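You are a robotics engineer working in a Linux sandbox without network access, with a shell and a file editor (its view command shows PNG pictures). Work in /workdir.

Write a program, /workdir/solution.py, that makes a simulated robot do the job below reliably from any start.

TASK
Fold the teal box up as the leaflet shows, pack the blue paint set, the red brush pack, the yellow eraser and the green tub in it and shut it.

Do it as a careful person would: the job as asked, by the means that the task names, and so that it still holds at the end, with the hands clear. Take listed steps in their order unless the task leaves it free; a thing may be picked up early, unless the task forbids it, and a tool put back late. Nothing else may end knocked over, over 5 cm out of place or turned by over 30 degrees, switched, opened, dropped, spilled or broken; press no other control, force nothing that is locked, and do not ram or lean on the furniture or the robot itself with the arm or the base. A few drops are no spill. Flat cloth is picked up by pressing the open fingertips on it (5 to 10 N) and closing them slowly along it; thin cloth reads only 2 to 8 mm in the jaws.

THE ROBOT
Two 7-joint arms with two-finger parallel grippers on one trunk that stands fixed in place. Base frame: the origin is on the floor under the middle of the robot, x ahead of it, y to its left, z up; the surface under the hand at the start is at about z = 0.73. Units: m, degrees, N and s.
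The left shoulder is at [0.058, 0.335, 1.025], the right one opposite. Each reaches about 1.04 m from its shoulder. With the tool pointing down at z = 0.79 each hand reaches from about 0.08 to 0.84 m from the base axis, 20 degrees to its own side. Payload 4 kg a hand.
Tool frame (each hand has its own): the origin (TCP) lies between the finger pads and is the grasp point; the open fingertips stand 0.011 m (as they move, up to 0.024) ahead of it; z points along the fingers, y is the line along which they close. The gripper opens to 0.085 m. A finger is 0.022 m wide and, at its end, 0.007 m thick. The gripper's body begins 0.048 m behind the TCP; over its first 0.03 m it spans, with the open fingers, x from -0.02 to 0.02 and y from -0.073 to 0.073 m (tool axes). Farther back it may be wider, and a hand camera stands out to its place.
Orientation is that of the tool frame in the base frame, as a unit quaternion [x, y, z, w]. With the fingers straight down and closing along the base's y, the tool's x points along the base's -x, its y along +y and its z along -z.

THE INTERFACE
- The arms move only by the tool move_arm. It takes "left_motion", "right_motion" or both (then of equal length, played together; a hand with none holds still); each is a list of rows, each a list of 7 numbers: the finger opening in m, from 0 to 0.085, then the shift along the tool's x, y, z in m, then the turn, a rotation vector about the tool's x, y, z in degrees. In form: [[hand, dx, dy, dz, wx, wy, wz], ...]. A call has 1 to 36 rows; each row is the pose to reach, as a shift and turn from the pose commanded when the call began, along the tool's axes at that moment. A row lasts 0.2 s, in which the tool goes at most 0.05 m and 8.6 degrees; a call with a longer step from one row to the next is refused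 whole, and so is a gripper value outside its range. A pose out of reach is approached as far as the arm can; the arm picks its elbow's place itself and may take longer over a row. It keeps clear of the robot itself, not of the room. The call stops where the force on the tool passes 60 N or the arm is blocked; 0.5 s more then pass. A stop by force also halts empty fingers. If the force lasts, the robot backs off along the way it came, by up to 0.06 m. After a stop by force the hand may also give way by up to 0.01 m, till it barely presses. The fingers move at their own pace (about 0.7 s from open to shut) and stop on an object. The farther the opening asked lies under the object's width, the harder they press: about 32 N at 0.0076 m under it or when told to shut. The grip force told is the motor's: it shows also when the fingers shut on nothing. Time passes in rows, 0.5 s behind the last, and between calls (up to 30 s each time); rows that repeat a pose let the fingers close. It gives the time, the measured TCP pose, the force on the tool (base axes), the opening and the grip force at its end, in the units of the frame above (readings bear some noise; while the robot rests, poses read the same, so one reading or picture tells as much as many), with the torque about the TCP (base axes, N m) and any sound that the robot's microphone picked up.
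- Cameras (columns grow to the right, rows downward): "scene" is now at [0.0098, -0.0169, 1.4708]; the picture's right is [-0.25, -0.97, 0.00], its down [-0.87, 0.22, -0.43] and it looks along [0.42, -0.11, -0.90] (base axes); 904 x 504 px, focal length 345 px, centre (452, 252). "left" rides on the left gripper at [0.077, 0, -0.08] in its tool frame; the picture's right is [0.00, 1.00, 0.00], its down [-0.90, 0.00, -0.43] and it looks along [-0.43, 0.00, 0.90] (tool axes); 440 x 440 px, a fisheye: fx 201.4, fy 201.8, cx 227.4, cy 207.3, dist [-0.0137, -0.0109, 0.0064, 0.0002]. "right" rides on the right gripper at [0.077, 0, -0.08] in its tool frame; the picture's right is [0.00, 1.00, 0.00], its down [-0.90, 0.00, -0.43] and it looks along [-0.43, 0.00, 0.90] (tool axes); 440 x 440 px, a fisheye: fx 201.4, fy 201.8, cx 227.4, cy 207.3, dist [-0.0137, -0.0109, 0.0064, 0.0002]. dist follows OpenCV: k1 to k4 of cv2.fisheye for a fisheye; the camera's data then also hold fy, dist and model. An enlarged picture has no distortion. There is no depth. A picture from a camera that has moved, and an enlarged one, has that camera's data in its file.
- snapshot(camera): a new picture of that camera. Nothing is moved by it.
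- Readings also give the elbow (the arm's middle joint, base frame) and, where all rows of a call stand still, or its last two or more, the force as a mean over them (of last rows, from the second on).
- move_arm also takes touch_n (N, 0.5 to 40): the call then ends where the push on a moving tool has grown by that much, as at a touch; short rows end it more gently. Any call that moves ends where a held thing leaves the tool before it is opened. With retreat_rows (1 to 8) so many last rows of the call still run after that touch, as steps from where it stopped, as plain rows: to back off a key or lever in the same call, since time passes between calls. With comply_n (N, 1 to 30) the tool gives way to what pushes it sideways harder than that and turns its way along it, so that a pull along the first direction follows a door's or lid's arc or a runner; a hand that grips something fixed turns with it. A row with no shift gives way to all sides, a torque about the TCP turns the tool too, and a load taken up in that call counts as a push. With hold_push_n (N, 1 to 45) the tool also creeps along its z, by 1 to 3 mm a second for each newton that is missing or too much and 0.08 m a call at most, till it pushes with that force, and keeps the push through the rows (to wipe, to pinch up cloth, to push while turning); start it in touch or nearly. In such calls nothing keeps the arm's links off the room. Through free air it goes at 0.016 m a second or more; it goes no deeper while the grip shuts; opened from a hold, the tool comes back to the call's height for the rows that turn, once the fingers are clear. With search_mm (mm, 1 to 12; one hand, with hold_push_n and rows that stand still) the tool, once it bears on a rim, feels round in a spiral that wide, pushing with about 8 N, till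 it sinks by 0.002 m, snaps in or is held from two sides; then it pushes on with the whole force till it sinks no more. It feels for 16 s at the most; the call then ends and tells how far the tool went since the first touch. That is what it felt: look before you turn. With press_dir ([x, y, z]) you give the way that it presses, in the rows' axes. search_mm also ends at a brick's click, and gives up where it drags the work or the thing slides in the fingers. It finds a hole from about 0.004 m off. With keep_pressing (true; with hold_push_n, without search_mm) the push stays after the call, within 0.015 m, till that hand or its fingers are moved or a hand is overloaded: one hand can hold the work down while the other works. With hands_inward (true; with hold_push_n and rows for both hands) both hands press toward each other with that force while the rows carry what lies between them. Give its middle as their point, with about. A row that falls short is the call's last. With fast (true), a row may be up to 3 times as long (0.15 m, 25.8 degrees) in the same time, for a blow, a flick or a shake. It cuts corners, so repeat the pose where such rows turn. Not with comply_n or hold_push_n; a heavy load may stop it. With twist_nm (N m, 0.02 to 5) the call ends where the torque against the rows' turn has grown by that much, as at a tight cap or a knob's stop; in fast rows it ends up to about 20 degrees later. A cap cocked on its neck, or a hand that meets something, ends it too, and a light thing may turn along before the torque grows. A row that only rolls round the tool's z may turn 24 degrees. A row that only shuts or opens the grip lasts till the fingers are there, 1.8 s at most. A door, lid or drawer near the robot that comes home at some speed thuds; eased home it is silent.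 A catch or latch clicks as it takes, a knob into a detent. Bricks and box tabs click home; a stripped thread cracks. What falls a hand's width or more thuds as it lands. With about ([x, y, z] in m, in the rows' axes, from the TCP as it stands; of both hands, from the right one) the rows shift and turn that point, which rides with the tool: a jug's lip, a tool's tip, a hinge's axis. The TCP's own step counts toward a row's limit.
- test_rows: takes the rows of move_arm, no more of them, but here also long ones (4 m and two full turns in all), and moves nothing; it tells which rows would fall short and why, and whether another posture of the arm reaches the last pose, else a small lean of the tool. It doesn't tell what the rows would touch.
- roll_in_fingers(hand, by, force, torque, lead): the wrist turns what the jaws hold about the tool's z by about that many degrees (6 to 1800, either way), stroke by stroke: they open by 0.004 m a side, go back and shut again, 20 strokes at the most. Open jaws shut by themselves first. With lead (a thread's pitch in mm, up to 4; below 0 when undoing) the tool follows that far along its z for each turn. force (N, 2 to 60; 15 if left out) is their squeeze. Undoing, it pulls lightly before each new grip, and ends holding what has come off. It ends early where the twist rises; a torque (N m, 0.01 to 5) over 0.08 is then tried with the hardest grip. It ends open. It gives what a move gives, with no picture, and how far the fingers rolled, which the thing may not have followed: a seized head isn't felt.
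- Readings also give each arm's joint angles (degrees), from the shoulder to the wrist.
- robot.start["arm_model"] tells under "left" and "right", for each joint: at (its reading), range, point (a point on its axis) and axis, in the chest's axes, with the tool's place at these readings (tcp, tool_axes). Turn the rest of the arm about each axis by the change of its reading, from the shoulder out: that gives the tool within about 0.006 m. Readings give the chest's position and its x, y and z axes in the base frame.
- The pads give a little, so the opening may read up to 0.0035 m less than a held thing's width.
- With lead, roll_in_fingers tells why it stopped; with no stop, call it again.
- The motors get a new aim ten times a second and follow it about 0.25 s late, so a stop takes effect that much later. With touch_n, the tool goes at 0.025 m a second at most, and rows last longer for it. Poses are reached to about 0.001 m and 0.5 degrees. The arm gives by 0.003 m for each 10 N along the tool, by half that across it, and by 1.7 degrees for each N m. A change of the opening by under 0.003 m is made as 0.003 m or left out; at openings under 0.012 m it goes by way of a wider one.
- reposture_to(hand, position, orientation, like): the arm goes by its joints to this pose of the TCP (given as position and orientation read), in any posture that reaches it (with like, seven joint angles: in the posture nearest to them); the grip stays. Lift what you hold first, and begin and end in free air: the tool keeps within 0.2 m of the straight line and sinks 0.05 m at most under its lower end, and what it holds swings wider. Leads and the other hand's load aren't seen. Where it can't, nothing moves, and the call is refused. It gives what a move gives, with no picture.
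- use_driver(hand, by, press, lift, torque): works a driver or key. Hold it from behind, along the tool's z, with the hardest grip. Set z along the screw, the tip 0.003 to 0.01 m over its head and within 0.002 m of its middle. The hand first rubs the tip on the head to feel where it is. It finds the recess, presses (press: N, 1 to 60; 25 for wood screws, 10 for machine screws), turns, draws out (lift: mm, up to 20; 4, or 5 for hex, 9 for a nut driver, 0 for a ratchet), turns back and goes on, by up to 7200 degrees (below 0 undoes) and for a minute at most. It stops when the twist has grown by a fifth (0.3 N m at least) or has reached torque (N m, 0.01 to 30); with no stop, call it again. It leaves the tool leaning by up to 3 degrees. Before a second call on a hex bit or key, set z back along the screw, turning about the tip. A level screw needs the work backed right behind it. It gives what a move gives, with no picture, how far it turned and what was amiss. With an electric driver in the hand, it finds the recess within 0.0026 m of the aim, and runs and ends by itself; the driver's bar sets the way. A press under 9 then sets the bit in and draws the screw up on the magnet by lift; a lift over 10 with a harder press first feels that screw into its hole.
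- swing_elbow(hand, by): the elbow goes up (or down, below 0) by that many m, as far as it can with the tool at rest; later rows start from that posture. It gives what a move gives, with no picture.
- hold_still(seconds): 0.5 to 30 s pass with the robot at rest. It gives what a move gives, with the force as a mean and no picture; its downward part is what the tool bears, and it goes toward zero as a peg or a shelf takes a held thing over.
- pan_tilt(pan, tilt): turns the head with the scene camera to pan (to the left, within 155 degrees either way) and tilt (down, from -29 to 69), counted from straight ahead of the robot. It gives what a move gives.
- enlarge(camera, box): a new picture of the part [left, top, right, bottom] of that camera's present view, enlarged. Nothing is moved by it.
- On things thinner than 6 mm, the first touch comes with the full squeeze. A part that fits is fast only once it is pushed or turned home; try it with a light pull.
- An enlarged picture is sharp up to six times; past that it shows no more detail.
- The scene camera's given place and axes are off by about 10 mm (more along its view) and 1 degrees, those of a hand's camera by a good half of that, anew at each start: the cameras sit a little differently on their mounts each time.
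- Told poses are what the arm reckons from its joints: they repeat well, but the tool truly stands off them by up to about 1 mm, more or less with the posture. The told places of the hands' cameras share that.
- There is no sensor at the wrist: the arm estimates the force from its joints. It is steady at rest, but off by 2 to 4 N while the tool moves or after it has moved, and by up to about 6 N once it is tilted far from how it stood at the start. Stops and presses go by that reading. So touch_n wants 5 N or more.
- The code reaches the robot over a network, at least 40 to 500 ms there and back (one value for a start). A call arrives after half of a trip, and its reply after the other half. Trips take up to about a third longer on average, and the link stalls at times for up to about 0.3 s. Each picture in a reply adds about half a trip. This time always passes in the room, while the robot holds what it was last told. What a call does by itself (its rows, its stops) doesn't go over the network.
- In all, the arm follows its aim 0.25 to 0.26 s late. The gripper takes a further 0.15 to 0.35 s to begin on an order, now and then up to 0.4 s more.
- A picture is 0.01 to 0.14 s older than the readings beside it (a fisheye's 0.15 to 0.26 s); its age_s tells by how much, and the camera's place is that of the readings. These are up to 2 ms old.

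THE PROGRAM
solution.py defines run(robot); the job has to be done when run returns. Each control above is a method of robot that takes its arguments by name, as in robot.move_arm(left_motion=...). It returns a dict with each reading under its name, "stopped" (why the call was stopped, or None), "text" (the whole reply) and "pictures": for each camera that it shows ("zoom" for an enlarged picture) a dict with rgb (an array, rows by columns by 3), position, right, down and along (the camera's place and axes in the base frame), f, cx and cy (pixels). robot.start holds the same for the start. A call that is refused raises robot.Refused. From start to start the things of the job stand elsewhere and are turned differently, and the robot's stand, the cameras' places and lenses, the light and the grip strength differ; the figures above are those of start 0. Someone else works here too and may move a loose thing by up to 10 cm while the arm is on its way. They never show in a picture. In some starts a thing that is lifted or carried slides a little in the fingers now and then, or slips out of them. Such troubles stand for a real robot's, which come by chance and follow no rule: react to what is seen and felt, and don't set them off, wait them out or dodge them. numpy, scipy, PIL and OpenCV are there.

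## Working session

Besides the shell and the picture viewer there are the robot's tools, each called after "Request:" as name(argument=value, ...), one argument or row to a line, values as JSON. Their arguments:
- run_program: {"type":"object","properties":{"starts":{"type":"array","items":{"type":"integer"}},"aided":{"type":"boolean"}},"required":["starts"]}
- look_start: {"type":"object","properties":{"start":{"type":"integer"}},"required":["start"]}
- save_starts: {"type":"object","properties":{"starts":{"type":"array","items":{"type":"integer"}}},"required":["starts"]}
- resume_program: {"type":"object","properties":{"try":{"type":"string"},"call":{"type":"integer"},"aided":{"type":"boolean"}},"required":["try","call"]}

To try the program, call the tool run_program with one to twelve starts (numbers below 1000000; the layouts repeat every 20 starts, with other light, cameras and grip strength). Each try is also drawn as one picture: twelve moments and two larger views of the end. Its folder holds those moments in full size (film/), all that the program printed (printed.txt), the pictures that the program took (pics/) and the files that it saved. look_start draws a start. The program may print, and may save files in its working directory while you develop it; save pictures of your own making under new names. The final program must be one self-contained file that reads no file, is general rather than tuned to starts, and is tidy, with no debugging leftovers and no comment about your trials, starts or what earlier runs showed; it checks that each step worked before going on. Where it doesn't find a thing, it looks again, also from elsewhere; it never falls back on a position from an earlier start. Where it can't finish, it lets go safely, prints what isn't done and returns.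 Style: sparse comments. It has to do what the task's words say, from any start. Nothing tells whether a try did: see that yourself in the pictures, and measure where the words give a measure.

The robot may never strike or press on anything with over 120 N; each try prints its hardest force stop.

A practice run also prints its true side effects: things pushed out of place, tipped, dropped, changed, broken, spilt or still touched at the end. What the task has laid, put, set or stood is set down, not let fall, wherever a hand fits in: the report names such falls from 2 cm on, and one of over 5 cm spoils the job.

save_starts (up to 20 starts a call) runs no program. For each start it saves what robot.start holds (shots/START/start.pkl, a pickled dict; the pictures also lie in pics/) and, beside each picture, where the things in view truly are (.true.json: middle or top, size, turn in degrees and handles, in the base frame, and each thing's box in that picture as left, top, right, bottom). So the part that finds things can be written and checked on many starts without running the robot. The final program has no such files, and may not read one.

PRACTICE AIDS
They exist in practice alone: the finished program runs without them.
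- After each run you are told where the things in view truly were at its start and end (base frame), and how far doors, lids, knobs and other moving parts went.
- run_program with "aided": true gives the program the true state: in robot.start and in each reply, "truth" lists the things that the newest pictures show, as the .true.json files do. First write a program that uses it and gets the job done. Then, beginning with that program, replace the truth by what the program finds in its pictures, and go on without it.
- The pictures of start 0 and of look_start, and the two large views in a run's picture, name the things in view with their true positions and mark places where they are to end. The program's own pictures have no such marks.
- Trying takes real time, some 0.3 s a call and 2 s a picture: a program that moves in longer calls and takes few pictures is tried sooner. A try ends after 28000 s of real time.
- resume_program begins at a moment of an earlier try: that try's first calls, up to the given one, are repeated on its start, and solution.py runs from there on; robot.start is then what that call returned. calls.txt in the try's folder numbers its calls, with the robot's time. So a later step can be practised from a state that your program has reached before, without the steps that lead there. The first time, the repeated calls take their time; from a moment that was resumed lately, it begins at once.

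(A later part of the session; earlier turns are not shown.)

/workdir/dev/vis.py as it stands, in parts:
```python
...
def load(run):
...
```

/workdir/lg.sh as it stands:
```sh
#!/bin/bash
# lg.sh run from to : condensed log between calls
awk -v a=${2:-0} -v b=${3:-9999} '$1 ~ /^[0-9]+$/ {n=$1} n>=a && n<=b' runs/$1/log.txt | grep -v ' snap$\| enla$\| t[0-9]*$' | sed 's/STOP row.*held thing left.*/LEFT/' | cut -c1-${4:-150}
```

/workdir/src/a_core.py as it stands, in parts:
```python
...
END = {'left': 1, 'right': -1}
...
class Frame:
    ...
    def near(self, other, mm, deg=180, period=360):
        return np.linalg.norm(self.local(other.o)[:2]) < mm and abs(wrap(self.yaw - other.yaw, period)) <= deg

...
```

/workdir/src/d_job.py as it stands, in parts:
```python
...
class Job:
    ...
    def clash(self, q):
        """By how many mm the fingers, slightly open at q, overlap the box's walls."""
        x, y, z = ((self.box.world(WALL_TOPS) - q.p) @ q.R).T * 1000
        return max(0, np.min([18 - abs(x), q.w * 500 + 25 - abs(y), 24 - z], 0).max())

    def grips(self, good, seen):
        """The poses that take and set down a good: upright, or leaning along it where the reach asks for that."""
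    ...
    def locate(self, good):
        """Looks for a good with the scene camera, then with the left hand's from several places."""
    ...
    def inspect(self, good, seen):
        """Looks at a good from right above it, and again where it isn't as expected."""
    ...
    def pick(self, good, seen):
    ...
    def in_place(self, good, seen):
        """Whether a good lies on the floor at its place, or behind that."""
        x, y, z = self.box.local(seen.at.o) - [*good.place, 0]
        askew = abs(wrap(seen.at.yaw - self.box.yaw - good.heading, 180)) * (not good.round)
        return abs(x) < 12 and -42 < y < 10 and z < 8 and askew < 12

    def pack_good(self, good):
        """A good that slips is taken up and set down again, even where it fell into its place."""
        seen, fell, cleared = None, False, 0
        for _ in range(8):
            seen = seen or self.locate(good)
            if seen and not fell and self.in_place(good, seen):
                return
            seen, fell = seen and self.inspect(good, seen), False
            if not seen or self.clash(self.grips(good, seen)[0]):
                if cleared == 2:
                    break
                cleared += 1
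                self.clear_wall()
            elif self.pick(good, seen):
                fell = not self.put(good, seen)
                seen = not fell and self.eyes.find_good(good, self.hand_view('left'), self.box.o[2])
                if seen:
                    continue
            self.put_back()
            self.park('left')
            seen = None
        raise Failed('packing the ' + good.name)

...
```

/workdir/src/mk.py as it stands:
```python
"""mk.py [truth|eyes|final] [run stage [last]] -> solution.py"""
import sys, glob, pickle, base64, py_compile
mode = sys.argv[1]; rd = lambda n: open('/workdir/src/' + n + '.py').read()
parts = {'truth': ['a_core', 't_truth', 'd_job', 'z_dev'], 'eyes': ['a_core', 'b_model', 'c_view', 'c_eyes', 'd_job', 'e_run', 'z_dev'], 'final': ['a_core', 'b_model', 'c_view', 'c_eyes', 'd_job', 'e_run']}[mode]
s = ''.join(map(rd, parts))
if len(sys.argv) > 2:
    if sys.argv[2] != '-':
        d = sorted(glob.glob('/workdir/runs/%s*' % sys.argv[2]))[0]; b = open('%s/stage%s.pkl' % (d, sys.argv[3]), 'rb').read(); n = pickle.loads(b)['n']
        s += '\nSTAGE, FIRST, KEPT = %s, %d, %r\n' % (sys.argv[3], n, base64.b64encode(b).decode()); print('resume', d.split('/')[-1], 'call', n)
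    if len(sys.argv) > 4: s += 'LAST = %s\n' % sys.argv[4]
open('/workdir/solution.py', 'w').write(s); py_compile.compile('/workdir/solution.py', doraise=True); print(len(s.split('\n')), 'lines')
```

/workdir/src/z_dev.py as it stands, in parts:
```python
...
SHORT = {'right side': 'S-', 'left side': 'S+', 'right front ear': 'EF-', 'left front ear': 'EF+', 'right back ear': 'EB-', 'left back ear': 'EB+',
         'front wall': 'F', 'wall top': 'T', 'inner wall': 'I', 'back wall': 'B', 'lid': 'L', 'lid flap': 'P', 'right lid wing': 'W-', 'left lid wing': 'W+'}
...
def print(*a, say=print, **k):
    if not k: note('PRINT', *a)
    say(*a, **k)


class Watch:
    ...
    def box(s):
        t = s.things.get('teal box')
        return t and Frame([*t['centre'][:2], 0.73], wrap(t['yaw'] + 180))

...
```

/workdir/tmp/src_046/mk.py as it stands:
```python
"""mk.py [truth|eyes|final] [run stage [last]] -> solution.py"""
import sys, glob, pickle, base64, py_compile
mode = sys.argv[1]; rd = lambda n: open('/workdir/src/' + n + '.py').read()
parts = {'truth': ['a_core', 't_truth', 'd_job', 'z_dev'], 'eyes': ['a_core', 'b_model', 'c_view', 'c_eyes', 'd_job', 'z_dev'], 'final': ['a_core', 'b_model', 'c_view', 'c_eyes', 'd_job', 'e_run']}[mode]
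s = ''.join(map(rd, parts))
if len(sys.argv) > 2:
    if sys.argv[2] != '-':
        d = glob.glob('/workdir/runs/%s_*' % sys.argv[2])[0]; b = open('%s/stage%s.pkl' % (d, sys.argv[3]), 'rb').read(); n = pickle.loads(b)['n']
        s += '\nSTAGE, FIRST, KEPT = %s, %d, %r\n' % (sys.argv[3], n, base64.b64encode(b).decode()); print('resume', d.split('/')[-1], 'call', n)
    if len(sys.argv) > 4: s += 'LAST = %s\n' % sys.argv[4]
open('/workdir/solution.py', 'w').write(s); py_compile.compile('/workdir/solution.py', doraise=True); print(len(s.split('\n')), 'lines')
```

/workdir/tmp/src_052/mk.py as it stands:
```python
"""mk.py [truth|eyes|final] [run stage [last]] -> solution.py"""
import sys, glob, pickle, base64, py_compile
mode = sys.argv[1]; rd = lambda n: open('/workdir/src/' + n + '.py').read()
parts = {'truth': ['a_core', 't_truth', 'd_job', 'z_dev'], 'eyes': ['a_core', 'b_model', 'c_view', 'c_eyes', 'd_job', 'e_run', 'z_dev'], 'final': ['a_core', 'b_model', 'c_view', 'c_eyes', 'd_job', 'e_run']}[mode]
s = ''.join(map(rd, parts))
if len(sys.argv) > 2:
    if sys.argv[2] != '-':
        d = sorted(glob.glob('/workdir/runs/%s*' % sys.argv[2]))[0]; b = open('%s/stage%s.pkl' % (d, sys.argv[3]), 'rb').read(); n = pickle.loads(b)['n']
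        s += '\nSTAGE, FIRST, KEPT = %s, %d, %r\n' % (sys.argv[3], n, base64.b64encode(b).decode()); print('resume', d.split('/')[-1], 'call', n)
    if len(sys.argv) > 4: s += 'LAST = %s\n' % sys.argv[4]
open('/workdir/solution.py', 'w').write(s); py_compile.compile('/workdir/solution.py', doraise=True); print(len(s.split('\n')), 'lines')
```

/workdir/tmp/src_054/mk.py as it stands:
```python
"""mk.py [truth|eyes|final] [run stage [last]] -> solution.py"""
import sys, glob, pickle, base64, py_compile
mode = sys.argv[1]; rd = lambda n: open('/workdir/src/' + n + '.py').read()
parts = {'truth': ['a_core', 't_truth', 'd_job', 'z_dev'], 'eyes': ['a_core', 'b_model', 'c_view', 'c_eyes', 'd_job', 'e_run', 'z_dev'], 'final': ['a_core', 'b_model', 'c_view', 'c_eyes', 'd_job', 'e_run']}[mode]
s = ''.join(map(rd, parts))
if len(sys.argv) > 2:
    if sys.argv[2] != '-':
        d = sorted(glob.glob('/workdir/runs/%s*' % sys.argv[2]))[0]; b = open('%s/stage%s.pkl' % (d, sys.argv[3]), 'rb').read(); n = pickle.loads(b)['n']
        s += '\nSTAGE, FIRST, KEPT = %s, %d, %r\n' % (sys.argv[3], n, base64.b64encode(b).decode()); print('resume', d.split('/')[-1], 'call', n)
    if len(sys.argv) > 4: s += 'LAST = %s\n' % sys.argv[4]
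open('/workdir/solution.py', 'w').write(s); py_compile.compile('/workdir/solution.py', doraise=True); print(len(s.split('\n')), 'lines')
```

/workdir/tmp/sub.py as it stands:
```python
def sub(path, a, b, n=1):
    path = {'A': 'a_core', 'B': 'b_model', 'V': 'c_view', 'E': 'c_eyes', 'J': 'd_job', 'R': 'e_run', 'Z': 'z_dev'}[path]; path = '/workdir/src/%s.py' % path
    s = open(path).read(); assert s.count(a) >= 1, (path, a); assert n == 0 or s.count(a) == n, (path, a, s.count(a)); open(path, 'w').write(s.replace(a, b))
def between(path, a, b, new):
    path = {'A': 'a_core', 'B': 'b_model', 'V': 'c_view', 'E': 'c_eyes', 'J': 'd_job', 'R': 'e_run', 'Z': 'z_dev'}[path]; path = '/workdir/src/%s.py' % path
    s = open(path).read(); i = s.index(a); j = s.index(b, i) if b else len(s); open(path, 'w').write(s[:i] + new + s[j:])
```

```bash
cd /workdir && cat > tmp/e1.py <<'EOF'
exec(open('/workdir/tmp/sub.py').read())
sub('J', """            seen = seen or self.locate(good)
            if seen and not fell and self.in_place(good, seen):
                return
            seen, fell = seen and self.inspect(good, seen), False
            if not seen or self.clash(self.grips(good, seen)[0]):
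""", """            rough = seen or self.locate(good)
            if rough and not fell and self.in_place(good, rough):
                return
            seen, fell = rough and self.inspect(good, rough), False
            if not rough or self.box.near(rough.at, 150) and (not seen or self.clash(self.grips(good, seen)[0])):
""")
sub('J', "            elif self.pick(good, seen):\n", "            elif seen and self.pick(good, seen):\n")
EOF
python3 tmp/e1.py && python3 src/mk.py eyes && python3 dev/dry.py 1 2>&1 | tail -3
cat > sum.sh <<'EOF'
#!/bin/bash
# sum.sh RUNPREFIX : troubles and end state of each start of a run
for d in /workdir/runs/$1*; do echo "== $(basename $d) $(grep '^END 30' $d/log.txt)"
grep -a '!! hard\|SHORT\|Trouble\|MOVED\|GAVE\|Traceback\|clear_wall:.*w9\|FELL\|put:.*held thing\|ERR\|unseen\|None' $d/log.txt | sed 's/STOP row.*held thing left.*/LEFT/' | cut -c1-${2:-130} | head -${3:-10}
awk '$1 ~ /^[0-9]+$/ {split($2,a,":"); c[a[1]]++} END {printf "   calls:"; for (k in c) if (k ~ /shove|carry|crack|bend_|raise_front|roll_front|lift_lid|swing|pick|shut/) printf " %s %d", k, c[k]; print ""}' $d/log.txt; done
EOF
chmod +x sum.sh; ./sum.sh 055 | grep calls
```

```text
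1503 lines
dry 1 244 calls, 723 s
   calls: bend_flap 7 shut 16 carry 6 roll_front 20 bend_side 14 raise_front 6 swing_back 6 bend_top 5 pick 24 bend_wing 14 bend_ear 20 crack 15 lift_lid 5
   calls: bend_flap 7 shut 16 carry 6 roll_front 11 bend_side 20 raise_front 6 swing_back 6 bend_top 5 pick 16 bend_wing 14 shove 3 bend_ear 20 crack 31 lift_lid 5
   calls: bend_flap 7 shut 16 carry 6 roll_front 9 bend_side 14 raise_front 6 swing_back 6 bend_top 5 pick 16 bend_wing 14 shove 3 bend_ear 20 crack 15 lift_lid 5
   calls: bend_flap 7 shut 16 carry 6 roll_front 13 bend_side 14 raise_front 6 swing_back 6 bend_top 5 pick 24 bend_wing 14 bend_ear 20 crack 15 lift_lid 5
   calls: bend_flap 7 shut 16 carry 6 roll_front 22 bend_side 14 raise_front 6 swing_back 6 bend_top 5 pick 16 bend_wing 14 bend_ear 20 crack 15 lift_lid 5
```

Request:
run_program(
  starts=[23,25,26,28,29,31],
  aided=true,
)

```text
start 23: the program ran to its end; ended at 1043 s after 446 calls; force stops 0; side effects: pressed on wallx+ with the arm or base; picture: runs/059_start23/film.png
truly, at the start (base frame, m): teal box middle [0.49, -0.135, 0.731], turned 162.0 degrees; blue paint set middle [0.567, 0.223, 0.752], turned -150.0 degrees; teal box inside top [0.489, -0.137, 0.733], turned 162.0 degrees; red brush pack middle [0.611, 0.147, 0.751], turned -150.0 degrees; yellow eraser middle [0.555, 0.328, 0.751], turned -150.0 degrees; green tub middle [0.483, 0.286, 0.76], turned -150.0 degrees; starter goods board middle [0.561, 0.233, 0.736], turned -150.0 degrees; teal box right side middle [0.388, -0.102, 0.731], turned to -0.0 degrees (shut 90.0, open 0.0); teal box front wall middle [0.524, -0.028, 0.731], turned to -0.0 degrees (shut 90.0, open 0.0); teal box right front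 ear middle [0.422, 0.005, 0.731], turned to -0.0 degrees (shut 90.0, open 0.0); teal box back wall middle [0.455, -0.242, 0.731], turned to -0.0 degrees (shut 90.0, open 0.0); teal box right back ear middle [0.354, -0.209, 0.731], turned to 0.0 degrees (shut 90.0, open 0.0); teal box wall top middle [0.533, -0.001, 0.731], turned to -0.0 degrees (shut 90.0, open 0.0); teal box left side middle [0.592, -0.168, 0.731], turned to -0.0 degrees (shut 90.0, open 0.0); teal box inner wall middle [0.542, 0.026, 0.731], turned to -0.0 degrees (shut 90.0, open 0.0); teal box left front ear middle [0.626, -0.061, 0.731], turned to -0.0 degrees (shut 90.0, open 0.0)
truly, at the end (base frame, m): teal box middle [0.452, -0.194, 0.731], turned 178.0 degrees; blue paint set middle [0.451, -0.198, 0.743], turned 177.0 degrees; teal box inside top [0.452, -0.196, 0.733], turned 178.0 degrees; red brush pack middle [0.448, -0.255, 0.742], turned 177.0 degrees; yellow eraser middle [0.426, -0.146, 0.742], turned -2.0 degrees; green tub middle [0.483, -0.15, 0.751], turned 5.0 degrees; teal box wall top middle [0.455, -0.111, 0.783], turned to 89.7 degrees (shut 90.0, open 0.0); teal box front wall middle [0.455, -0.107, 0.757], turned to 89.4 degrees (shut 90.0, open 0.0); teal box lid flap middle [0.455, -0.118, 0.758], turned to 89.5 degrees (shut 90.0, open 0.0); teal box right front ear middle [0.402, -0.109, 0.757], turned to 89.6 degrees (shut 90.0, open 0.0); teal box back wall middle [0.449, -0.281, 0.757], turned to 90.4 degrees (shut 90.0, open 0.0); teal box left back ear middle [0.502, -0.279, 0.757], turned to 90.2 degrees (shut 90.0, open 0.0); teal box right back ear middle [0.395, -0.275, 0.757], turned to 91.2 degrees (shut 90.0, open 0.0); teal box lid middle [0.452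, -0.199, 0.781], turned to 90.8 degrees (shut 90.0, open 0.0); teal box left lid wing middle [0.529, -0.199, 0.761], turned to 87.9 degrees (shut 90.0, open 0.0); teal box right lid wing middle [0.374, -0.193, 0.761], turned to 87.9 degrees (shut 90.0, open 0.0)
truly, parts that move: teal box right side turns from 90 (shut) to 0 (open) degrees: -0 at the start, -0 to 146.8 on the way, 89.2 at the end; teal box front wall turns from 90 (shut) to 0 (open) degrees: -0 at the start, -0.1 to 90.8 on the way, 89.4 at the end; teal box right front ear turns from 90 (shut) to 0 (open) degrees: -0 at the start, -27.9 to 149.9 on the way, 89.6 at the end; teal box back wall turns from 90 (shut) to 0 (open) degrees: -0 at the start, -0.9 to 90.5 on the way, 90.4 at the end; teal box right back ear turns from 90 (shut) to 0 (open) degrees: 0 at the start, -27.9 to 155 on the way, 91.2 at the end; teal box wall top turns from 90 (shut) to 0 (open) degrees: -0 at the start, -1.5 to 95.9 on the way, 89.7 at the end; teal box left side turns from 90 (shut) to 0 (open) degrees: -0 at the start, -0.1 to 144.3 on the way, 89.2 at the end; teal box inner wall turns from 90 (shut) to 0 (open) degrees: -0 at the start, -0 to 109.8 on the way, 89.5 at the end
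Trouble: packing the yellow eraser

start 25: the program ran to its end; ended at 1015 s after 390 calls; force stops 0; side effects: none; picture: runs/059_start25/film.png
truly, at the start (base frame, m): teal box middle [0.39, -0.053, 0.731], turned 172.0 degrees; blue paint set middle [0.529, 0.292, 0.752], turned -140.0 degrees; teal box inside top [0.39, -0.055, 0.733], turned 172.0 degrees; red brush pack middle [0.586, 0.225, 0.751], turned -140.0 degrees; yellow eraser middle [0.498, 0.393, 0.751], turned -140.0 degrees; green tub middle [0.434, 0.339, 0.76], turned -140.0 degrees; teal box front wall middle [0.406, 0.058, 0.731], turned to -0.0 degrees (shut 90.0, open 0.0); teal box wall top middle [0.41, 0.087, 0.731], turned to -0.0 degrees (shut 90.0, open 0.0); teal box right side middle [0.284, -0.038, 0.731], turned to -0.0 degrees (shut 90.0, open 0.0); teal box right front ear middle [0.3, 0.073, 0.731], turned to -0.0 degrees (shut 90.0, open 0.0); teal box inner wall middle [0.414, 0.115, 0.731], turned to -0.0 degrees (shut 90.0, open 0.0); teal box left side middle [0.496, -0.068, 0.731], turned to -0.0 degrees (shut 90.0, open 0.0); teal box left front ear middle [0.512, 0.044, 0.731], turned to -0.0 degrees (shut 90.0, open 0.0); starter goods board middle [0.521, 0.301, 0.736], turned -140.0 degrees; teal box back wall middle [0.375, -0.164, 0.731], turned to -0.0 degrees (shut 90.0, open 0.0); teal box right back ear middle [0.269, -0.149, 0.731], turned to 0.0 degrees (shut 90.0, open 0.0)
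truly, at the end (base frame, m): teal box middle [0.407, -0.163, 0.731], turned -176.0 degrees; blue paint set middle [0.409, -0.167, 0.743], turned -176.0 degrees; teal box inside top [0.407, -0.165, 0.733], turned -176.0 degrees; red brush pack middle [0.411, -0.224, 0.742], turned -175.0 degrees; yellow eraser middle [0.376, -0.117, 0.742], turned -175.0 degrees; green tub middle [0.431, -0.115, 0.751], turned -48.0 degrees; teal box wall top middle [0.4, -0.08, 0.782], turned to 91.3 degrees (shut 90.0, open 0.0); teal box front wall middle [0.4, -0.077, 0.757], turned to 89.4 degrees (shut 90.0, open 0.0); teal box inner wall middle [0.401, -0.084, 0.757], turned to 87.9 degrees (shut 90.0, open 0.0); teal box lid flap middle [0.401, -0.087, 0.756], turned to 88.1 degrees (shut 90.0, open 0.0); teal box back wall middle [0.413, -0.25, 0.757], turned to 89.9 degrees (shut 90.0, open 0.0); teal box left back ear middle [0.466, -0.243, 0.757], turned to 89.7 degrees (shut 90.0, open 0.0); teal box lid middle [0.407, -0.169, 0.78], turned to 92.0 degrees (shut 90.0, open 0.0); teal box left lid wing middle [0.484, -0.16, 0.76], turned to 87.9 degrees (shut 90.0, open 0.0); teal box right lid wing middle [0.329, -0.172, 0.76], turned to 87.9 degrees (shut 90.0, open 0.0); teal box left side middle [0.488, -0.157, 0.757], turned to 89.4 degrees (shut 90.0, open 0.0)
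truly, parts that move: teal box front wall turns from 90 (shut) to 0 (open) degrees: -0 at the start, -0.1 to 90.7 on the way, 89.4 at the end; teal box wall top turns from 90 (shut) to 0 (open) degrees: -0 at the start, -1.6 to 95.7 on the way, 91.3 at the end; teal box right side turns from 90 (shut) to 0 (open) degrees: -0 at the start, -0 to 146.8 on the way, 89.4 at the end; teal box right front ear turns from 90 (shut) to 0 (open) degrees: -0 at the start, -27.9 to 151.8 on the way, 89.6 at the end; teal box inner wall turns from 90 (shut) to 0 (open) degrees: -0 at the start, -0 to 109.6 on the way, 87.9 at the end; teal box left side turns from 90 (shut) to 0 (open) degrees: -0 at the start, -0 to 146.6 on the way, 89.4 at the end; teal box left front ear turns from 90 (shut) to 0 (open) degrees: -0 at the start, -27.9 to 148.1 on the way, 89.6 at the end; teal box back wall turns from 90 (shut) to 0 (open) degrees: -0 at the start, -0.9 to 90.5 on the way, 89.9 at the end
Trouble: packing the green tub

start 26: the program ran to its end; ended at 788 s after 315 calls; force stops 0; side effects: none; picture: runs/059_start26/film.png
truly, at the start (base frame, m): teal box middle [0.444, -0.288, 0.731], turned 157.0 degrees; blue paint set middle [0.425, 0.16, 0.752], turned -150.0 degrees; teal box inside top [0.443, -0.289, 0.733], turned 157.0 degrees; red brush pack middle [0.469, 0.084, 0.751], turned -150.0 degrees; yellow eraser middle [0.413, 0.265, 0.751], turned -150.0 degrees; green tub middle [0.34, 0.223, 0.76], turned -150.0 degrees; starter goods board middle [0.419, 0.17, 0.736], turned -150.0 degrees; teal box front wall middle [0.488, -0.184, 0.731], turned to -0.0 degrees (shut 90.0, open 0.0); teal box wall top middle [0.5, -0.158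, 0.731], turned to -0.0 degrees (shut 90.0, open 0.0); teal box inner wall middle [0.511, -0.132, 0.731], turned to -0.0 degrees (shut 90.0, open 0.0); teal box left front ear middle [0.587, -0.227, 0.731], turned to -0.0 degrees (shut 90.0, open 0.0); teal box right front ear middle [0.39, -0.142, 0.731], turned to -0.0 degrees (shut 90.0, open 0.0); teal box left side middle [0.542, -0.33, 0.731], turned to -0.0 degrees (shut 90.0, open 0.0); starter box leaflet middle [0.763, -0.068, 0.863], turned -82.0 degrees; teal box right side middle [0.346, -0.245, 0.731], turned to -0.0 degrees (shut 90.0, open 0.0); teal box back wall middle [0.399, -0.391, 0.731], turned to -0.0 degrees (shut 90.0, open 0.0)
truly, at the end (base frame, m): teal box middle [0.455, -0.211, 0.731], turned 176.0 degrees; blue paint set middle [0.456, -0.213, 0.743], turned 176.0 degrees; teal box inside top [0.455, -0.213, 0.733], turned 176.0 degrees; red brush pack middle [0.451, -0.27, 0.742], turned 177.0 degrees; yellow eraser middle [0.429, -0.159, 0.742], turned -3.0 degrees; green tub middle [0.487, -0.164, 0.751], turned -62.0 degrees; teal box wall top middle [0.461, -0.128, 0.783], turned to 90.1 degrees (shut 90.0, open 0.0); teal box front wall middle [0.461, -0.124, 0.757], turned to 89.4 degrees (shut 90.0, open 0.0); teal box inner wall middle [0.46, -0.132, 0.757], turned to 89.1 degrees (shut 90.0, open 0.0); teal box lid flap middle [0.46, -0.135, 0.757], turned to 88.4 degrees (shut 90.0, open 0.0); teal box right front ear middle [0.408, -0.125, 0.757], turned to 89.6 degrees (shut 90.0, open 0.0); teal box back wall middle [0.45, -0.298, 0.757], turned to 89.7 degrees (shut 90.0, open 0.0); teal box left back ear middle [0.503, -0.298, 0.757], turned to 89.8 degrees (shut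 90.0, open 0.0); teal box lid middle [0.455, -0.216, 0.78], turned to 91.8 degrees (shut 90.0, open 0.0); teal box left lid wing middle [0.533, -0.219, 0.76], turned to 87.9 degrees (shut 90.0, open 0.0); teal box right lid wing middle [0.377, -0.209, 0.76], turned to 87.9 degrees (shut 90.0, open 0.0)
truly, parts that move: teal box front wall turns from 90 (shut) to 0 (open) degrees: -0 at the start, -0.1 to 90.9 on the way, 89.4 at the end; teal box wall top turns from 90 (shut) to 0 (open) degrees: -0 at the start, -1.5 to 95.9 on the way, 90.1 at the end; teal box inner wall turns from 90 (shut) to 0 (open) degrees: -0 at the start, -0 to 109.7 on the way, 89.1 at the end; teal box left front ear turns from 90 (shut) to 0 (open) degrees: -0 at the start, -21.2 to 149.8 on the way, 89.6 at the end; teal box right front ear turns from 90 (shut) to 0 (open) degrees: -0 at the start, -40.5 to 153.6 on the way, 89.6 at the end; teal box left side turns from 90 (shut) to 0 (open) degrees: -0 at the start, -0 to 143.8 on the way, 89.3 at the end; teal box right side turns from 90 (shut) to 0 (open) degrees: -0 at the start, -0 to 149.7 on the way, 89.3 at the end; teal box back wall turns from 90 (shut) to 0 (open) degrees: -0 at the start, -0.6 to 90.5 on the way, 89.7 at the end

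start 28: the program ran to its end; ended at 914 s after 311 calls; force stops 0; side effects: none; picture: runs/059_start28/film.png
truly, at the start (base frame, m): teal box middle [0.465, -0.171, 0.731], turned 164.0 degrees; blue paint set middle [0.382, 0.274, 0.752], turned 95.0 degrees; teal box inside top [0.465, -0.173, 0.733], turned 164.0 degrees; red brush pack middle [0.294, 0.266, 0.751], turned 95.0 degrees; yellow eraser middle [0.482, 0.241, 0.751], turned 95.0 degrees; green tub middle [0.475, 0.324, 0.76], turned 95.0 degrees; teal box front wall middle [0.496, -0.063, 0.731], turned to -0.0 degrees (shut 90.0, open 0.0); teal box right side middle [0.362, -0.142, 0.731], turned to -0.0 degrees (shut 90.0, open 0.0); teal box right front ear middle [0.394, -0.034, 0.731], turned to -0.0 degrees (shut 90.0, open 0.0); teal box wall top middle [0.504, -0.036, 0.731], turned to -0.0 degrees (shut 90.0, open 0.0); starter goods board middle [0.394, 0.275, 0.736], turned 95.0 degrees; teal box inner wall middle [0.512, -0.008, 0.731], turned to -0.0 degrees (shut 90.0, open 0.0); teal box left side middle [0.568, -0.201, 0.731], turned to -0.0 degrees (shut 90.0, open 0.0); teal box left front ear middle [0.599, -0.093, 0.731], turned to -0.0 degrees (shut 90.0, open 0.0); teal box back wall middle [0.434, -0.279, 0.731], turned to -0.0 degrees (shut 90.0, open 0.0); teal box right back ear middle [0.332, -0.249, 0.731], turned to 0.0 degrees (shut 90.0, open 0.0)
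truly, at the end (base frame, m): teal box middle [0.457, -0.197, 0.731], turned 177.0 degrees; blue paint set middle [0.457, -0.201, 0.743], turned 176.0 degrees; teal box inside top [0.457, -0.198, 0.733], turned 177.0 degrees; red brush pack middle [0.454, -0.258, 0.742], turned -3.0 degrees; yellow eraser middle [0.433, -0.148, 0.742], turned 177.0 degrees; green tub middle [0.491, -0.142, 0.751], turned -178.0 degrees; teal box wall top middle [0.462, -0.113, 0.783], turned to 90.5 degrees (shut 90.0, open 0.0); teal box front wall middle [0.462, -0.11, 0.757], turned to 89.4 degrees (shut 90.0, open 0.0); teal box inner wall middle [0.462, -0.117, 0.757], turned to 88.7 degrees (shut 90.0, open 0.0); teal box lid flap middle [0.462, -0.121, 0.757], turned to 88.3 degrees (shut 90.0, open 0.0); teal box right front ear middle [0.41, -0.11, 0.757], turned to 89.6 degrees (shut 90.0, open 0.0); teal box back wall middle [0.452, -0.283, 0.757], turned to 89.6 degrees (shut 90.0, open 0.0); teal box left back ear middle [0.505, -0.283, 0.757], turned to 89.6 degrees (shut 90.0, open 0.0); teal box lid middle [0.457, -0.202, 0.78], turned to 91.9 degrees (shut 90.0, open 0.0); teal box left lid wing middle [0.535, -0.204, 0.761], turned to 87.9 degrees (shut 90.0, open 0.0); teal box right lid wing middle [0.38, -0.195, 0.761], turned to 88.4 degrees (shut 90.0, open 0.0)
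truly, parts that move: teal box front wall turns from 90 (shut) to 0 (open) degrees: -0 at the start, -0.1 to 90.8 on the way, 89.4 at the end; teal box right side turns from 90 (shut) to 0 (open) degrees: -0 at the start, -0 to 145.8 on the way, 89.3 at the end; teal box right front ear turns from 90 (shut) to 0 (open) degrees: -0 at the start, -26.9 to 152.3 on the way, 89.6 at the end; teal box wall top turns from 90 (shut) to 0 (open) degrees: -0 at the start, -1.6 to 92 on the way, 90.5 at the end; teal box inner wall turns from 90 (shut) to 0 (open) degrees: -0 at the start, -0 to 109.5 on the way, 88.7 at the end; teal box left side turns from 90 (shut) to 0 (open) degrees: -0 at the start, -0 to 145.6 on the way, 89.3 at the end; teal box left front ear turns from 90 (shut) to 0 (open) degrees: -0 at the start, -26.3 to 149.4 on the way, 89.6 at the end; teal box back wall turns from 90 (shut) to 0 (open) degrees: -0 at the start, -0.8 to 90.5 on the way, 89.6 at the end

start 29: the program ran to its end; ended at 833 s after 342 calls; force stops 0; side effects: none; picture: runs/059_start29/film.png
truly, at the start (base frame, m): teal box middle [0.501, -0.2, 0.731], turned 143.0 degrees; blue paint set middle [0.526, 0.17, 0.752], turned 68.0 degrees; teal box inside top [0.5, -0.202, 0.733], turned 143.0 degrees; red brush pack middle [0.444, 0.202, 0.751], turned 68.0 degrees; yellow eraser middle [0.6, 0.094, 0.751], turned 68.0 degrees; green tub middle [0.632, 0.172, 0.76], turned 68.0 degrees; teal box front wall middle [0.568, -0.111, 0.731], turned to -0.0 degrees (shut 90.0, open 0.0); teal box right side middle [0.415, -0.136, 0.731], turned to 0.0 degrees (shut 90.0, open 0.0); teal box wall top middle [0.586, -0.088, 0.731], turned to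 -0.0 degrees (shut 90.0, open 0.0); teal box left side middle [0.586, -0.265, 0.731], turned to -0.0 degrees (shut 90.0, open 0.0); teal box right front ear middle [0.483, -0.046, 0.731], turned to -0.0 degrees (shut 90.0, open 0.0); teal box left front ear middle [0.654, -0.175, 0.731], turned to -0.0 degrees (shut 90.0, open 0.0); teal box inner wall middle [0.603, -0.065, 0.731], turned to -0.0 degrees (shut 90.0, open 0.0); teal box back wall middle [0.433, -0.29, 0.731], turned to -0.0 degrees (shut 90.0, open 0.0); starter goods board middle [0.537, 0.165, 0.736], turned 68.0 degrees; teal box right back ear middle [0.348, -0.225, 0.731], turned to 0.0 degrees (shut 90.0, open 0.0)
truly, at the end (base frame, m): teal box middle [0.457, -0.191, 0.731], turned 178.0 degrees; blue paint set middle [0.461, -0.195, 0.743], turned -2.0 degrees; teal box inside top [0.457, -0.193, 0.733], turned 178.0 degrees; red brush pack middle [0.458, -0.25, 0.742], turned -2.0 degrees; yellow eraser middle [0.432, -0.139, 0.742], turned 176.0 degrees; green tub middle [0.49, -0.136, 0.751], turned 152.0 degrees; teal box wall top middle [0.46, -0.108, 0.783], turned to 90.2 degrees (shut 90.0, open 0.0); teal box front wall middle [0.46, -0.105, 0.757], turned to 89.4 degrees (shut 90.0, open 0.0); teal box inner wall middle [0.46, -0.112, 0.757], turned to 89.0 degrees (shut 90.0, open 0.0); teal box lid flap middle [0.46, -0.115, 0.758], turned to 88.8 degrees (shut 90.0, open 0.0); teal box right front ear middle [0.408, -0.106, 0.757], turned to 89.6 degrees (shut 90.0, open 0.0); teal box back wall middle [0.453, -0.278, 0.757], turned to 89.8 degrees (shut 90.0, open 0.0); teal box right back ear middle [0.4, -0.272, 0.757], turned to 89.8 degrees (shut 90.0, open 0.0); teal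 box left back ear middle [0.506, -0.277, 0.757], turned to 89.6 degrees (shut 90.0, open 0.0); teal box lid middle [0.457, -0.197, 0.781], turned to 91.4 degrees (shut 90.0, open 0.0); starter goods board middle [0.537, 0.165, 0.736], turned 68.0 degrees
truly, parts that move: teal box front wall turns from 90 (shut) to 0 (open) degrees: -0 at the start, -0.1 to 90.8 on the way, 89.4 at the end; teal box right side turns from 90 (shut) to 0 (open) degrees: 0 at the start, 0 to 146.7 on the way, 89.3 at the end; teal box wall top turns from 90 (shut) to 0 (open) degrees: -0 at the start, -1.6 to 95.5 on the way, 90.2 at the end; teal box left side turns from 90 (shut) to 0 (open) degrees: -0 at the start, -0 to 145.2 on the way, 89.3 at the end; teal box right front ear turns from 90 (shut) to 0 (open) degrees: -0 at the start, -27.9 to 150.8 on the way, 89.6 at the end; teal box left front ear turns from 90 (shut) to 0 (open) degrees: -0 at the start, -25.2 to 149.4 on the way, 89.6 at the end; teal box inner wall turns from 90 (shut) to 0 (open) degrees: -0 at the start, -0 to 110.2 on the way, 89 at the end; teal box back wall turns from 90 (shut) to 0 (open) degrees: -0 at the start, -0.8 to 90.5 on the way, 89.8 at the end

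start 31: the program ran to its end; ended at 1130 s after 566 calls; force stops 0; side effects: none; picture: runs/059_start31/film.png
truly, at the start (base frame, m): teal box middle [0.552, -0.187, 0.731], turned 142.0 degrees; blue paint set middle [0.643, 0.187, 0.752], turned 77.0 degrees; teal box inside top [0.551, -0.189, 0.733], turned 142.0 degrees; red brush pack middle [0.557, 0.206, 0.751], turned 77.0 degrees; yellow eraser middle [0.728, 0.124, 0.751], turned 77.0 degrees; green tub middle [0.746, 0.206, 0.76], turned 77.0 degrees; starter goods board middle [0.654, 0.184, 0.736], turned 77.0 degrees; teal box right back ear middle [0.399, -0.209, 0.731], turned to 0.0 degrees (shut 90.0, open 0.0); teal box right side middle [0.468, -0.121, 0.731], turned to 0.0 degrees (shut 90.0, open 0.0); teal box back wall middle [0.482, -0.276, 0.731], turned to -0.0 degrees (shut 90.0, open 0.0); teal box right front ear middle [0.538, -0.033, 0.731], turned to -0.0 degrees (shut 90.0, open 0.0); teal box right lid wing middle [0.338, -0.302, 0.731], turned to 0.0 degrees (shut 90.0, open 0.0); teal box lid middle [0.416, -0.359, 0.731], turned to -0.0 degrees (shut 90.0, open 0.0); teal box front wall middle [0.622, -0.099, 0.731], turned to -0.0 degrees (shut 90.0, open 0.0); teal box left back ear middle [0.567, -0.342, 0.731], turned to 0.0 degrees (shut 90.0, open 0.0); teal box left side middle [0.636, -0.254, 0.731], turned to -0.0 degrees (shut 90.0, open 0.0)
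truly, at the end (base frame, m): teal box middle [0.495, -0.197, 0.731], turned 171.0 degrees; blue paint set middle [0.497, -0.201, 0.743], turned -10.0 degrees; teal box inside top [0.494, -0.199, 0.733], turned 171.0 degrees; red brush pack middle [0.483, -0.257, 0.742], turned -9.0 degrees; yellow eraser middle [0.474, -0.142, 0.742], turned 170.0 degrees; green tub middle [0.758, 0.205, 0.76], turned 73.0 degrees; teal box lid flap middle [0.45, -0.467, 0.844], turned to 72.0 degrees (shut 90.0, open 0.0); teal box right lid wing middle [0.385, -0.382, 0.801], turned to 87.0 degrees (shut 90.0, open 0.0); teal box lid middle [0.461, -0.402, 0.782], turned to 18.1 degrees (shut 90.0, open 0.0); teal box left lid wing middle [0.539, -0.407, 0.801], turned to 87.9 degrees (shut 90.0, open 0.0); teal box right back ear middle [0.429, -0.27, 0.757], turned to 91.5 degrees (shut 90.0, open 0.0); teal box back wall middle [0.477, -0.307, 0.737], turned to 11.8 degrees (shut 90.0, open 0.0); teal box left back ear middle [0.534, -0.288, 0.757], turned to 89.3 degrees (shut 90.0, open 0.0); teal box right side middle [0.414, -0.184, 0.757], turned to 89.2 degrees (shut 90.0, open 0.0); teal box left side middle [0.575, -0.21, 0.757], turned to 89.3 degrees (shut 90.0, open 0.0); starter goods board middle [0.654, 0.184, 0.736], turned 77.0 degrees
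truly, parts that move: teal box right back ear turns from 90 (shut) to 0 (open) degrees: 0 at the start, -25.1 to 154.7 on the way, 91.5 at the end; teal box right side turns from 90 (shut) to 0 (open) degrees: 0 at the start, 0 to 145.2 on the way, 89.2 at the end; teal box back wall turns from 90 (shut) to 0 (open) degrees: -0 at the start, -0.7 to 90.5 on the way, 11.8 at the end; teal box right front ear turns from 90 (shut) to 0 (open) degrees: -0 at the start, -25.2 to 154.2 on the way, 89.6 at the end; teal box right lid wing turns from 90 (shut) to 0 (open) degrees: 0 at the start, 0 to 146.2 on the way, 87 at the end; teal box lid turns from 90 (shut) to 0 (open) degrees: -0 at the start, -0 to 27.4 on the way, 18.1 at the end; teal box front wall turns from 90 (shut) to 0 (open) degrees: -0 at the start, -0.1 to 90.7 on the way, 89.4 at the end; teal box left back ear turns from 90 (shut) to 0 (open) degrees: 0 at the start, -27 to 152.3 on the way, 89.3 at the end
Trouble: packing the green tub
Trouble: packing the green tub
Trouble: packing the green tub
GAVE UP pack
```

```bash
cd /workdir && ./sum.sh 059
```

```text
== 059_start23 END 30 B 90.4 L 90.8 P 89.5 W- 87.4 W+ 87.4 S- 89.2 S+ 89.2 lid z 51.0
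281 inspect:1165 t682 L32(73,462,121.9) e(-10,-69,10) w62.4 STOP row 18 left: arm was blocked upper arm on so !! hardest press  65
283 pick:1216 t685 L30(78,476,111.8) e(-3,-56,90) w62.4 STOP row 4 left: arm was blocked upper arm on som !! hardest press  67 N
289 pick:1216 t700 L24(84,514,92.4) e(5,-18,70) w62.4 STOP row 6 left: arm was blocked upper arm on som !! hardest press  71 N
300 inspect:1165 t729 L26(87,507,122.4) e(4,-23,10) w62.4 STOP row 19 left: arm was blocked upper arm on so !! hardest press  84 N
PRINT Trouble: packing the yellow eraser
   calls: bend_flap 7 shut 16 carry 6 roll_front 29 bend_side 14 raise_front 6 swing_back 6 bend_top 5 pick 32 bend_wing 14 bend_ear 20 crack 15 lift_lid 5
== 059_start25 END 30 B 89.9 L 92.0 P 88.1 W- 87.6 W+ 87.6 S- 89.4 S+ 89.4 lid z 50.0
    SHORT {'left': [2.0, 92.0, -118.0, 103.0, 85.0, 117.0, 175.0]} left hand would fall short: row 1 (row 1: joint 6, 7 at its end
    good green tub None 
    SHORT {'left': [3.0, 91.0, -117.0, 103.0, 85.0, 117.0, 175.0]} left hand would fall short: row 1 (row 1: joint 6, 7 at its end
    good green tub None 
    SHORT {'left': [3.0, 91.0, -118.0, 103.0, 85.0, 117.0, 175.0]} left hand would fall short: row 1 (row 1: joint 6, 7 at its end
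    good green tub None 
    SHORT {'left': [2.0, 91.0, -118.0, 103.0, 84.0, 117.0, 176.0]} left hand would fall short: row 1 (row 1: joint 6, 7 at its end
    good green tub None 
    SHORT {'left': [3.0, 91.0, -118.0, 103.0, 84.0, 118.0, 175.0]} left hand would fall short: row 1 (row 1: joint 6, 7 at its end
    good green tub None 
   calls: bend_flap 7 shut 16 carry 6 roll_front 20 bend_side 14 raise_front 6 swing_back 6 bend_top 5 pick 10 bend_wing 14 bend_ear 20 crack 15 lift_lid 5
== 059_start26 END 30 B 89.7 L 91.8 P 88.4 W- 87.5 W+ 87.5 S- 89.3 S+ 89.3 lid z 50.0
   calls: bend_flap 7 shut 16 carry 6 roll_front 18 bend_side 14 raise_front 6 swing_back 6 bend_top 5 pick 8 bend_wing 14 bend_ear 20 crack 15 lift_lid 5
== 059_start28 END 30 B 89.6 L 91.9 P 88.3 W- 88.4 W+ 87.6 S- 89.3 S+ 89.3 lid z 50.0
    good red brush pack None 
    good red brush pack None 
   calls: bend_flap 7 shut 16 carry 6 roll_front 9 bend_side 14 raise_front 6 swing_back 6 bend_top 5 pick 8 bend_wing 14 bend_ear 20 crack 19 lift_lid 5
== 059_start29 END 30 B 89.8 L 91.4 P 88.8 W- 87.5 W+ 87.5 S- 89.3 S+ 89.3 lid z 51.0
    saw MOVED to 0.468 -0.174 -16
   calls: bend_flap 7 shut 16 carry 12 roll_front 29 bend_side 14 raise_front 6 swing_back 6 bend_top 5 pick 8 bend_wing 14 bend_ear 20 crack 15 lift_lid 5
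== 059_start31 
    SHORT {'left': [52.0, 79.0, 100.0, 65.0, -79.0, 93.0, -176.0]} left hand would fall short: row 1 (row 1: joint 7 at its end (1
    SHORT {'left': [51.0, 81.0, 105.0, 65.0, -84.0, 96.0, -175.0]} left hand would fall short: row 1 (row 1: joint 7 at its end (1
    SHORT {'left': [51.0, 81.0, 105.0, 65.0, -84.0, 96.0, -175.0]} left hand would fall short: row 1 (row 1: joint 7 at its end (1
    SHORT {'left': [50.0, 85.0, 112.0, 64.0, -90.0, 101.0, -175.0]} left hand would fall short: row 1 (row 1: joint 7 at its end (
    SHORT {'left': [50.0, 85.0, 112.0, 64.0, -90.0, 101.0, -175.0]} left hand would fall short: row 1 (row 1: joint 7 at its end (
    SHORT {'left': [50.0, 85.0, 113.0, 65.0, -91.0, 101.0, -176.0]} left hand would fall short: row 1 (row 1: joint 7 at its end (
    SHORT {'left': [52.0, 78.0, 99.0, 64.0, -78.0, 92.0, -175.0]} left hand would fall short: row 1 (row 1: joint 7 at its end (1 
    SHORT {'left': [51.0, 80.0, 103.0, 64.0, -82.0, 95.0, -176.0]} left hand would fall short: row 1 (row 1: joint 7 at its end (1
    SHORT {'left': [51.0, 82.0, 106.0, 64.0, -85.0, 97.0, -175.0]} left hand would fall short: row 1 (row 1: joint 7 at its end (1
    SHORT {'left': [51.0, 81.0, 105.0, 64.0, -85.0, 97.0, -175.0]} left hand would fall short: row 1 (row 1: joint 7 at its end (1
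   calls: bend_flap 7 carry 6 roll_front 18 bend_side 14 raise_front 6 swing_back 6 bend_top 5 pick 84 bend_wing 14 bend_ear 20 crack 15 lift_lid 5
```

```bash
cd /workdir; f(){ ./lg.sh $1 $2 $3 230 | grep -v 'release\|put:'; }; f 059_start23 262 292; echo; awk '/== stage 7/{f=1} f' runs/059_start25/log.txt | grep -v 'enla$\|snap$\|release\|put:' | cut -c1-260 | sed -n 18,34p; echo;  awk '/== stage 7/{f=1} f' runs/059_start31/log.txt | grep -v 'enla$\|snap$\|release\|put:' | cut -c1-260 | sed -n 17,36p
```

```text
    good m0.3 red brush pack [ -3. -57.] z3 err [-1.  1.] y-0 foot3
264 park:737 t654 L10(-0,170,109.7) w31.4
    good m0.7 blue paint set [ 99. 425.] z12 err [3. 0.] y-1 foot12
266 inspect:1165 t656 L22(101,424,113.5) e(2,-1,0) w70.3
    good m0.4 blue paint set [ 96. 424.] z12 err [-0. -1.] y-1 foot12
268 pick:1216 t659 L20(97,423,23.2) e(2,-1,0) w70.0
269 pick:1217 t661 L20(97,423,19.1) w52.1 g21
    held blue paint set [-3. -4.] z66 err [-1. -0.] y-1 foot66
    good m0.4 blue paint set [-1. -4.] z3 err [-1.  1.] y-0 foot3
279 park:737 t677 L10(1,170,110.1) w57.8
    good m0.6 yellow eraser [ 83. 531.] z12 err [4. 1.] y-0 foot12
281 inspect:1165 t682 L32(73,462,121.9) e(-10,-69,10) w62.4 STOP row 18 left: arm was blocked upper arm on so !! hardest press  65 N
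    good m0.6 yellow eraser [ 80. 532.] z12 err [1. 2.] y2 foot12
283 pick:1216 t685 L30(78,476,111.8) e(-3,-56,90) w62.4 STOP row 4 left: arm was blocked upper arm on som !! hardest press  67 N
284 pick:1221 t687 L28(85,493,84.8) e(5,-39,-27) w62.4 STOP row 4 left: arm was blocked upper arm on som
285 park:737 t691 L4(0,171,110.0) w62.4
    good m0.6 yellow eraser [ 83. 531.] z12 err [4. 1.] y-1 foot12
287 inspect:1165 t697 L28(83,492,119.7) e(-0,-39,7) w62.4 STOP row 19 left: arm was blocked upper arm on so
    good m0.5 yellow eraser [ 79. 532.] z12 err [-0.  3.] y2 foot12
289 pick:1216 t700 L24(84,514,92.4) e(5,-18,70) w62.4 STOP row 6 left: arm was blocked upper arm on som !! hardest press  71 N
290 pick:1221 t702 L22(77,524,35.8) e(-1,-8,-76) w62.4 STOP row 7 left: arm was blocked; commanded pose 
291 park:737 t707 L-4(0,170,109.3) w62.4
292 set_elbow:202 t709 L10(-0,170,109.1) w62.4

    good m0.6 yellow eraser [127. 554.] z12 err [1. 1.] y-1 foot12
271 inspect:1165 t754 L32(130,552,110.7) e(2,-1,-1) w62.3
    good m0.5 yellow eraser [125. 553.] z12 err [-1.  0.] y1 foot12
273 pick:1216 t757 L32(128,551,20.6) e(2,-0,-1) w62.3
274 pick:1217 t759 L32(127,552,17.6) e(2,-0,-1) w43.7 g6
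    held yellow eraser [-28.  40.] z66 err [ 1. -7.] y-1 foot66
    good m3.2 yellow eraser [-28.  40.] z3 err [  2. -14.] y13 foot3
284 inspect:1165 t782 L36(-28,41,102.6) w62.0
    good m0.5 yellow eraser [-29.  55.] z3 err [-1.  1.] y-1 foot3
286 inspect:1165 t784 L38(-30,55,102.8) w62.0
    good m0.5 yellow eraser [-29.  55.] z3 err [-1.  1.] y-2 foot3
288 pick:1216 t787 L38(-30,55,9.8) w51.2
289 pick:1217 t789 L38(-29,55,9.2) w44.0 g7
    held yellow eraser [-26.  46.] z66 err [ 2. -3.] y0 foot66
    good m0.7 yellow eraser [-27.  44.] z3 err [ 1. -4.] y-1 foot3
299 park:737 t809 L70(0,170,110.0) w49.3
300 set_elbow:202 t811 L58(-0,169,110.0) w49.3

264 park:737 t646 L8(0,169,110.2) w57.5
    good m0.4 yellow eraser [175. 357.] z12 err [1. 1.] y-1 foot12
266 inspect:1165 t650 L26(175,356,112.4) w62.4
    good m0.6 yellow eraser [171. 357.] z12 err [-3.  2.] y1 foot12
268 pick:1216 t652 L22(171,357,23.4) w62.4
269 pick:1217 t654 L24(172,357,19.8) w43.3 g9
    held yellow eraser [-31.  47.] z66 err [-2. -2.] y1 foot63
    good m0.4 yellow eraser [-31.  46.] z3 err [-2. -4.] y-1 foot3
279 park:737 t669 L6(-0,171,109.5) w48.9
    good m0.3 green tub [179. 441.] z12 err [1. 1.] y-74 foot12
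281 inspect:1165 t673 L-90(124,353,116.2) e(-56,-85,-4) w54.7
282 inspect:1165 test
    SHORT {'left': [52.0, 79.0, 100.0, 65.0, -79.0, 93.0, -176.0]} left hand would fall short: row 1 (row 1: joint 7 at its end (1 is at the shoulder); short by 0.101 m and 51.0 degrees; another posture of the arm reaches the last pose)
    good m1.7 green tub [180. 437.] z12 err [ 1. -3.] y-82 foot12
284 pick:1216 t674 L-90(124,355,116.5) e(-57,-80,86) w54.7
285 pick:1216 test
    SHORT {'left': [51.0, 81.0, 105.0, 65.0, -84.0, 96.0, -175.0]} left hand would fall short: row 1 (row 1: joint 7 at its end (1 is at the shoulder); short by 0.131 m and 51.0 degrees; another posture of the arm reaches the last pose)
286 pick:1221 t675 L-90(124,355,116.5) e(-57,-80,-4) w54.7
287 pick:1221 test
    SHORT {'left': [51.0, 81.0, 105.0, 65.0, -84.0, 96.0, -175.0]} left hand would fall short: row 1 (row 1: joint 7 at its end (1 is at the shoulder); short by 0.098 m and 51.0 degrees; another posture of the arm reaches the last pose)
```

```bash
cd /workdir && python3 - <<'EOF'
import pickle,glob,json,numpy as np
s=pickle.load(open('shots/0/start.pkl','rb'))
m=s['arm_model']['left']
for k,v in m.items(): print(k,np.round(v,3).tolist())
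for n in range(20):
    T={}
    for f in glob.glob('shots/%d/pics/*.true.json'%n):
        d=json.load(open(f)); d=d if isinstance(d,list) else d.get('things',d)
        for t in d: T[t['name']]=t
    print(n,' '.join('%s(%.2f,%.2f)'%(k.split()[0][:3],*T[k]['centre'][:2]) for k in ('red brush pack','blue paint set','yellow eraser','green tub') if k in T), round(T['blue paint set']['yaw']), [ (k,np.round(T[k]['centre'],2).tolist(),T[k].get('size')) for k in T if 'leaflet' in k][:1])
EOF
```

```text
at [-20.05, 32.71, -40.96, 82.55, 21.76, 72.79, 157.17]
range [[-175.0, 175.0], [-126.0, 126.0], [-175.0, 175.0], [2.0, 145.0], [-175.0, 175.0], [-117.0, 117.0], [-175.0, 175.0]]
point [[0.06, 0.33, -0.128], [0.058, 0.335, 0.0], [0.163, 0.38, 0.177], [0.268, 0.413, 0.356], [0.45, 0.33, 0.297], [0.543, 0.291, 0.266], [0.543, 0.291, 0.098]]
axis [[0.0, 0.0, -1.0], [-0.343, 0.939, 0.0], [0.508, 0.185, 0.841], [0.259, 0.898, -0.354], [0.88, -0.371, -0.296], [0.388, 0.922, -0.0], [0.0, -0.0, -1.0]]Traceback (most recent call last):
  File "<stdin>", line 4, in <module>
    return _wrapfunc(a, 'round', decimals=decimals, out=out)
    return _wrapit(obj, method, *args, **kwds)
    result = getattr(arr, method)(*args, **kwds)
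numpy._core._exceptions._UFuncOutputCastingError: Cannot cast ufunc 'multiply' output from dtype('float64') to dtype('bool') with casting rule 'same_kind'
```

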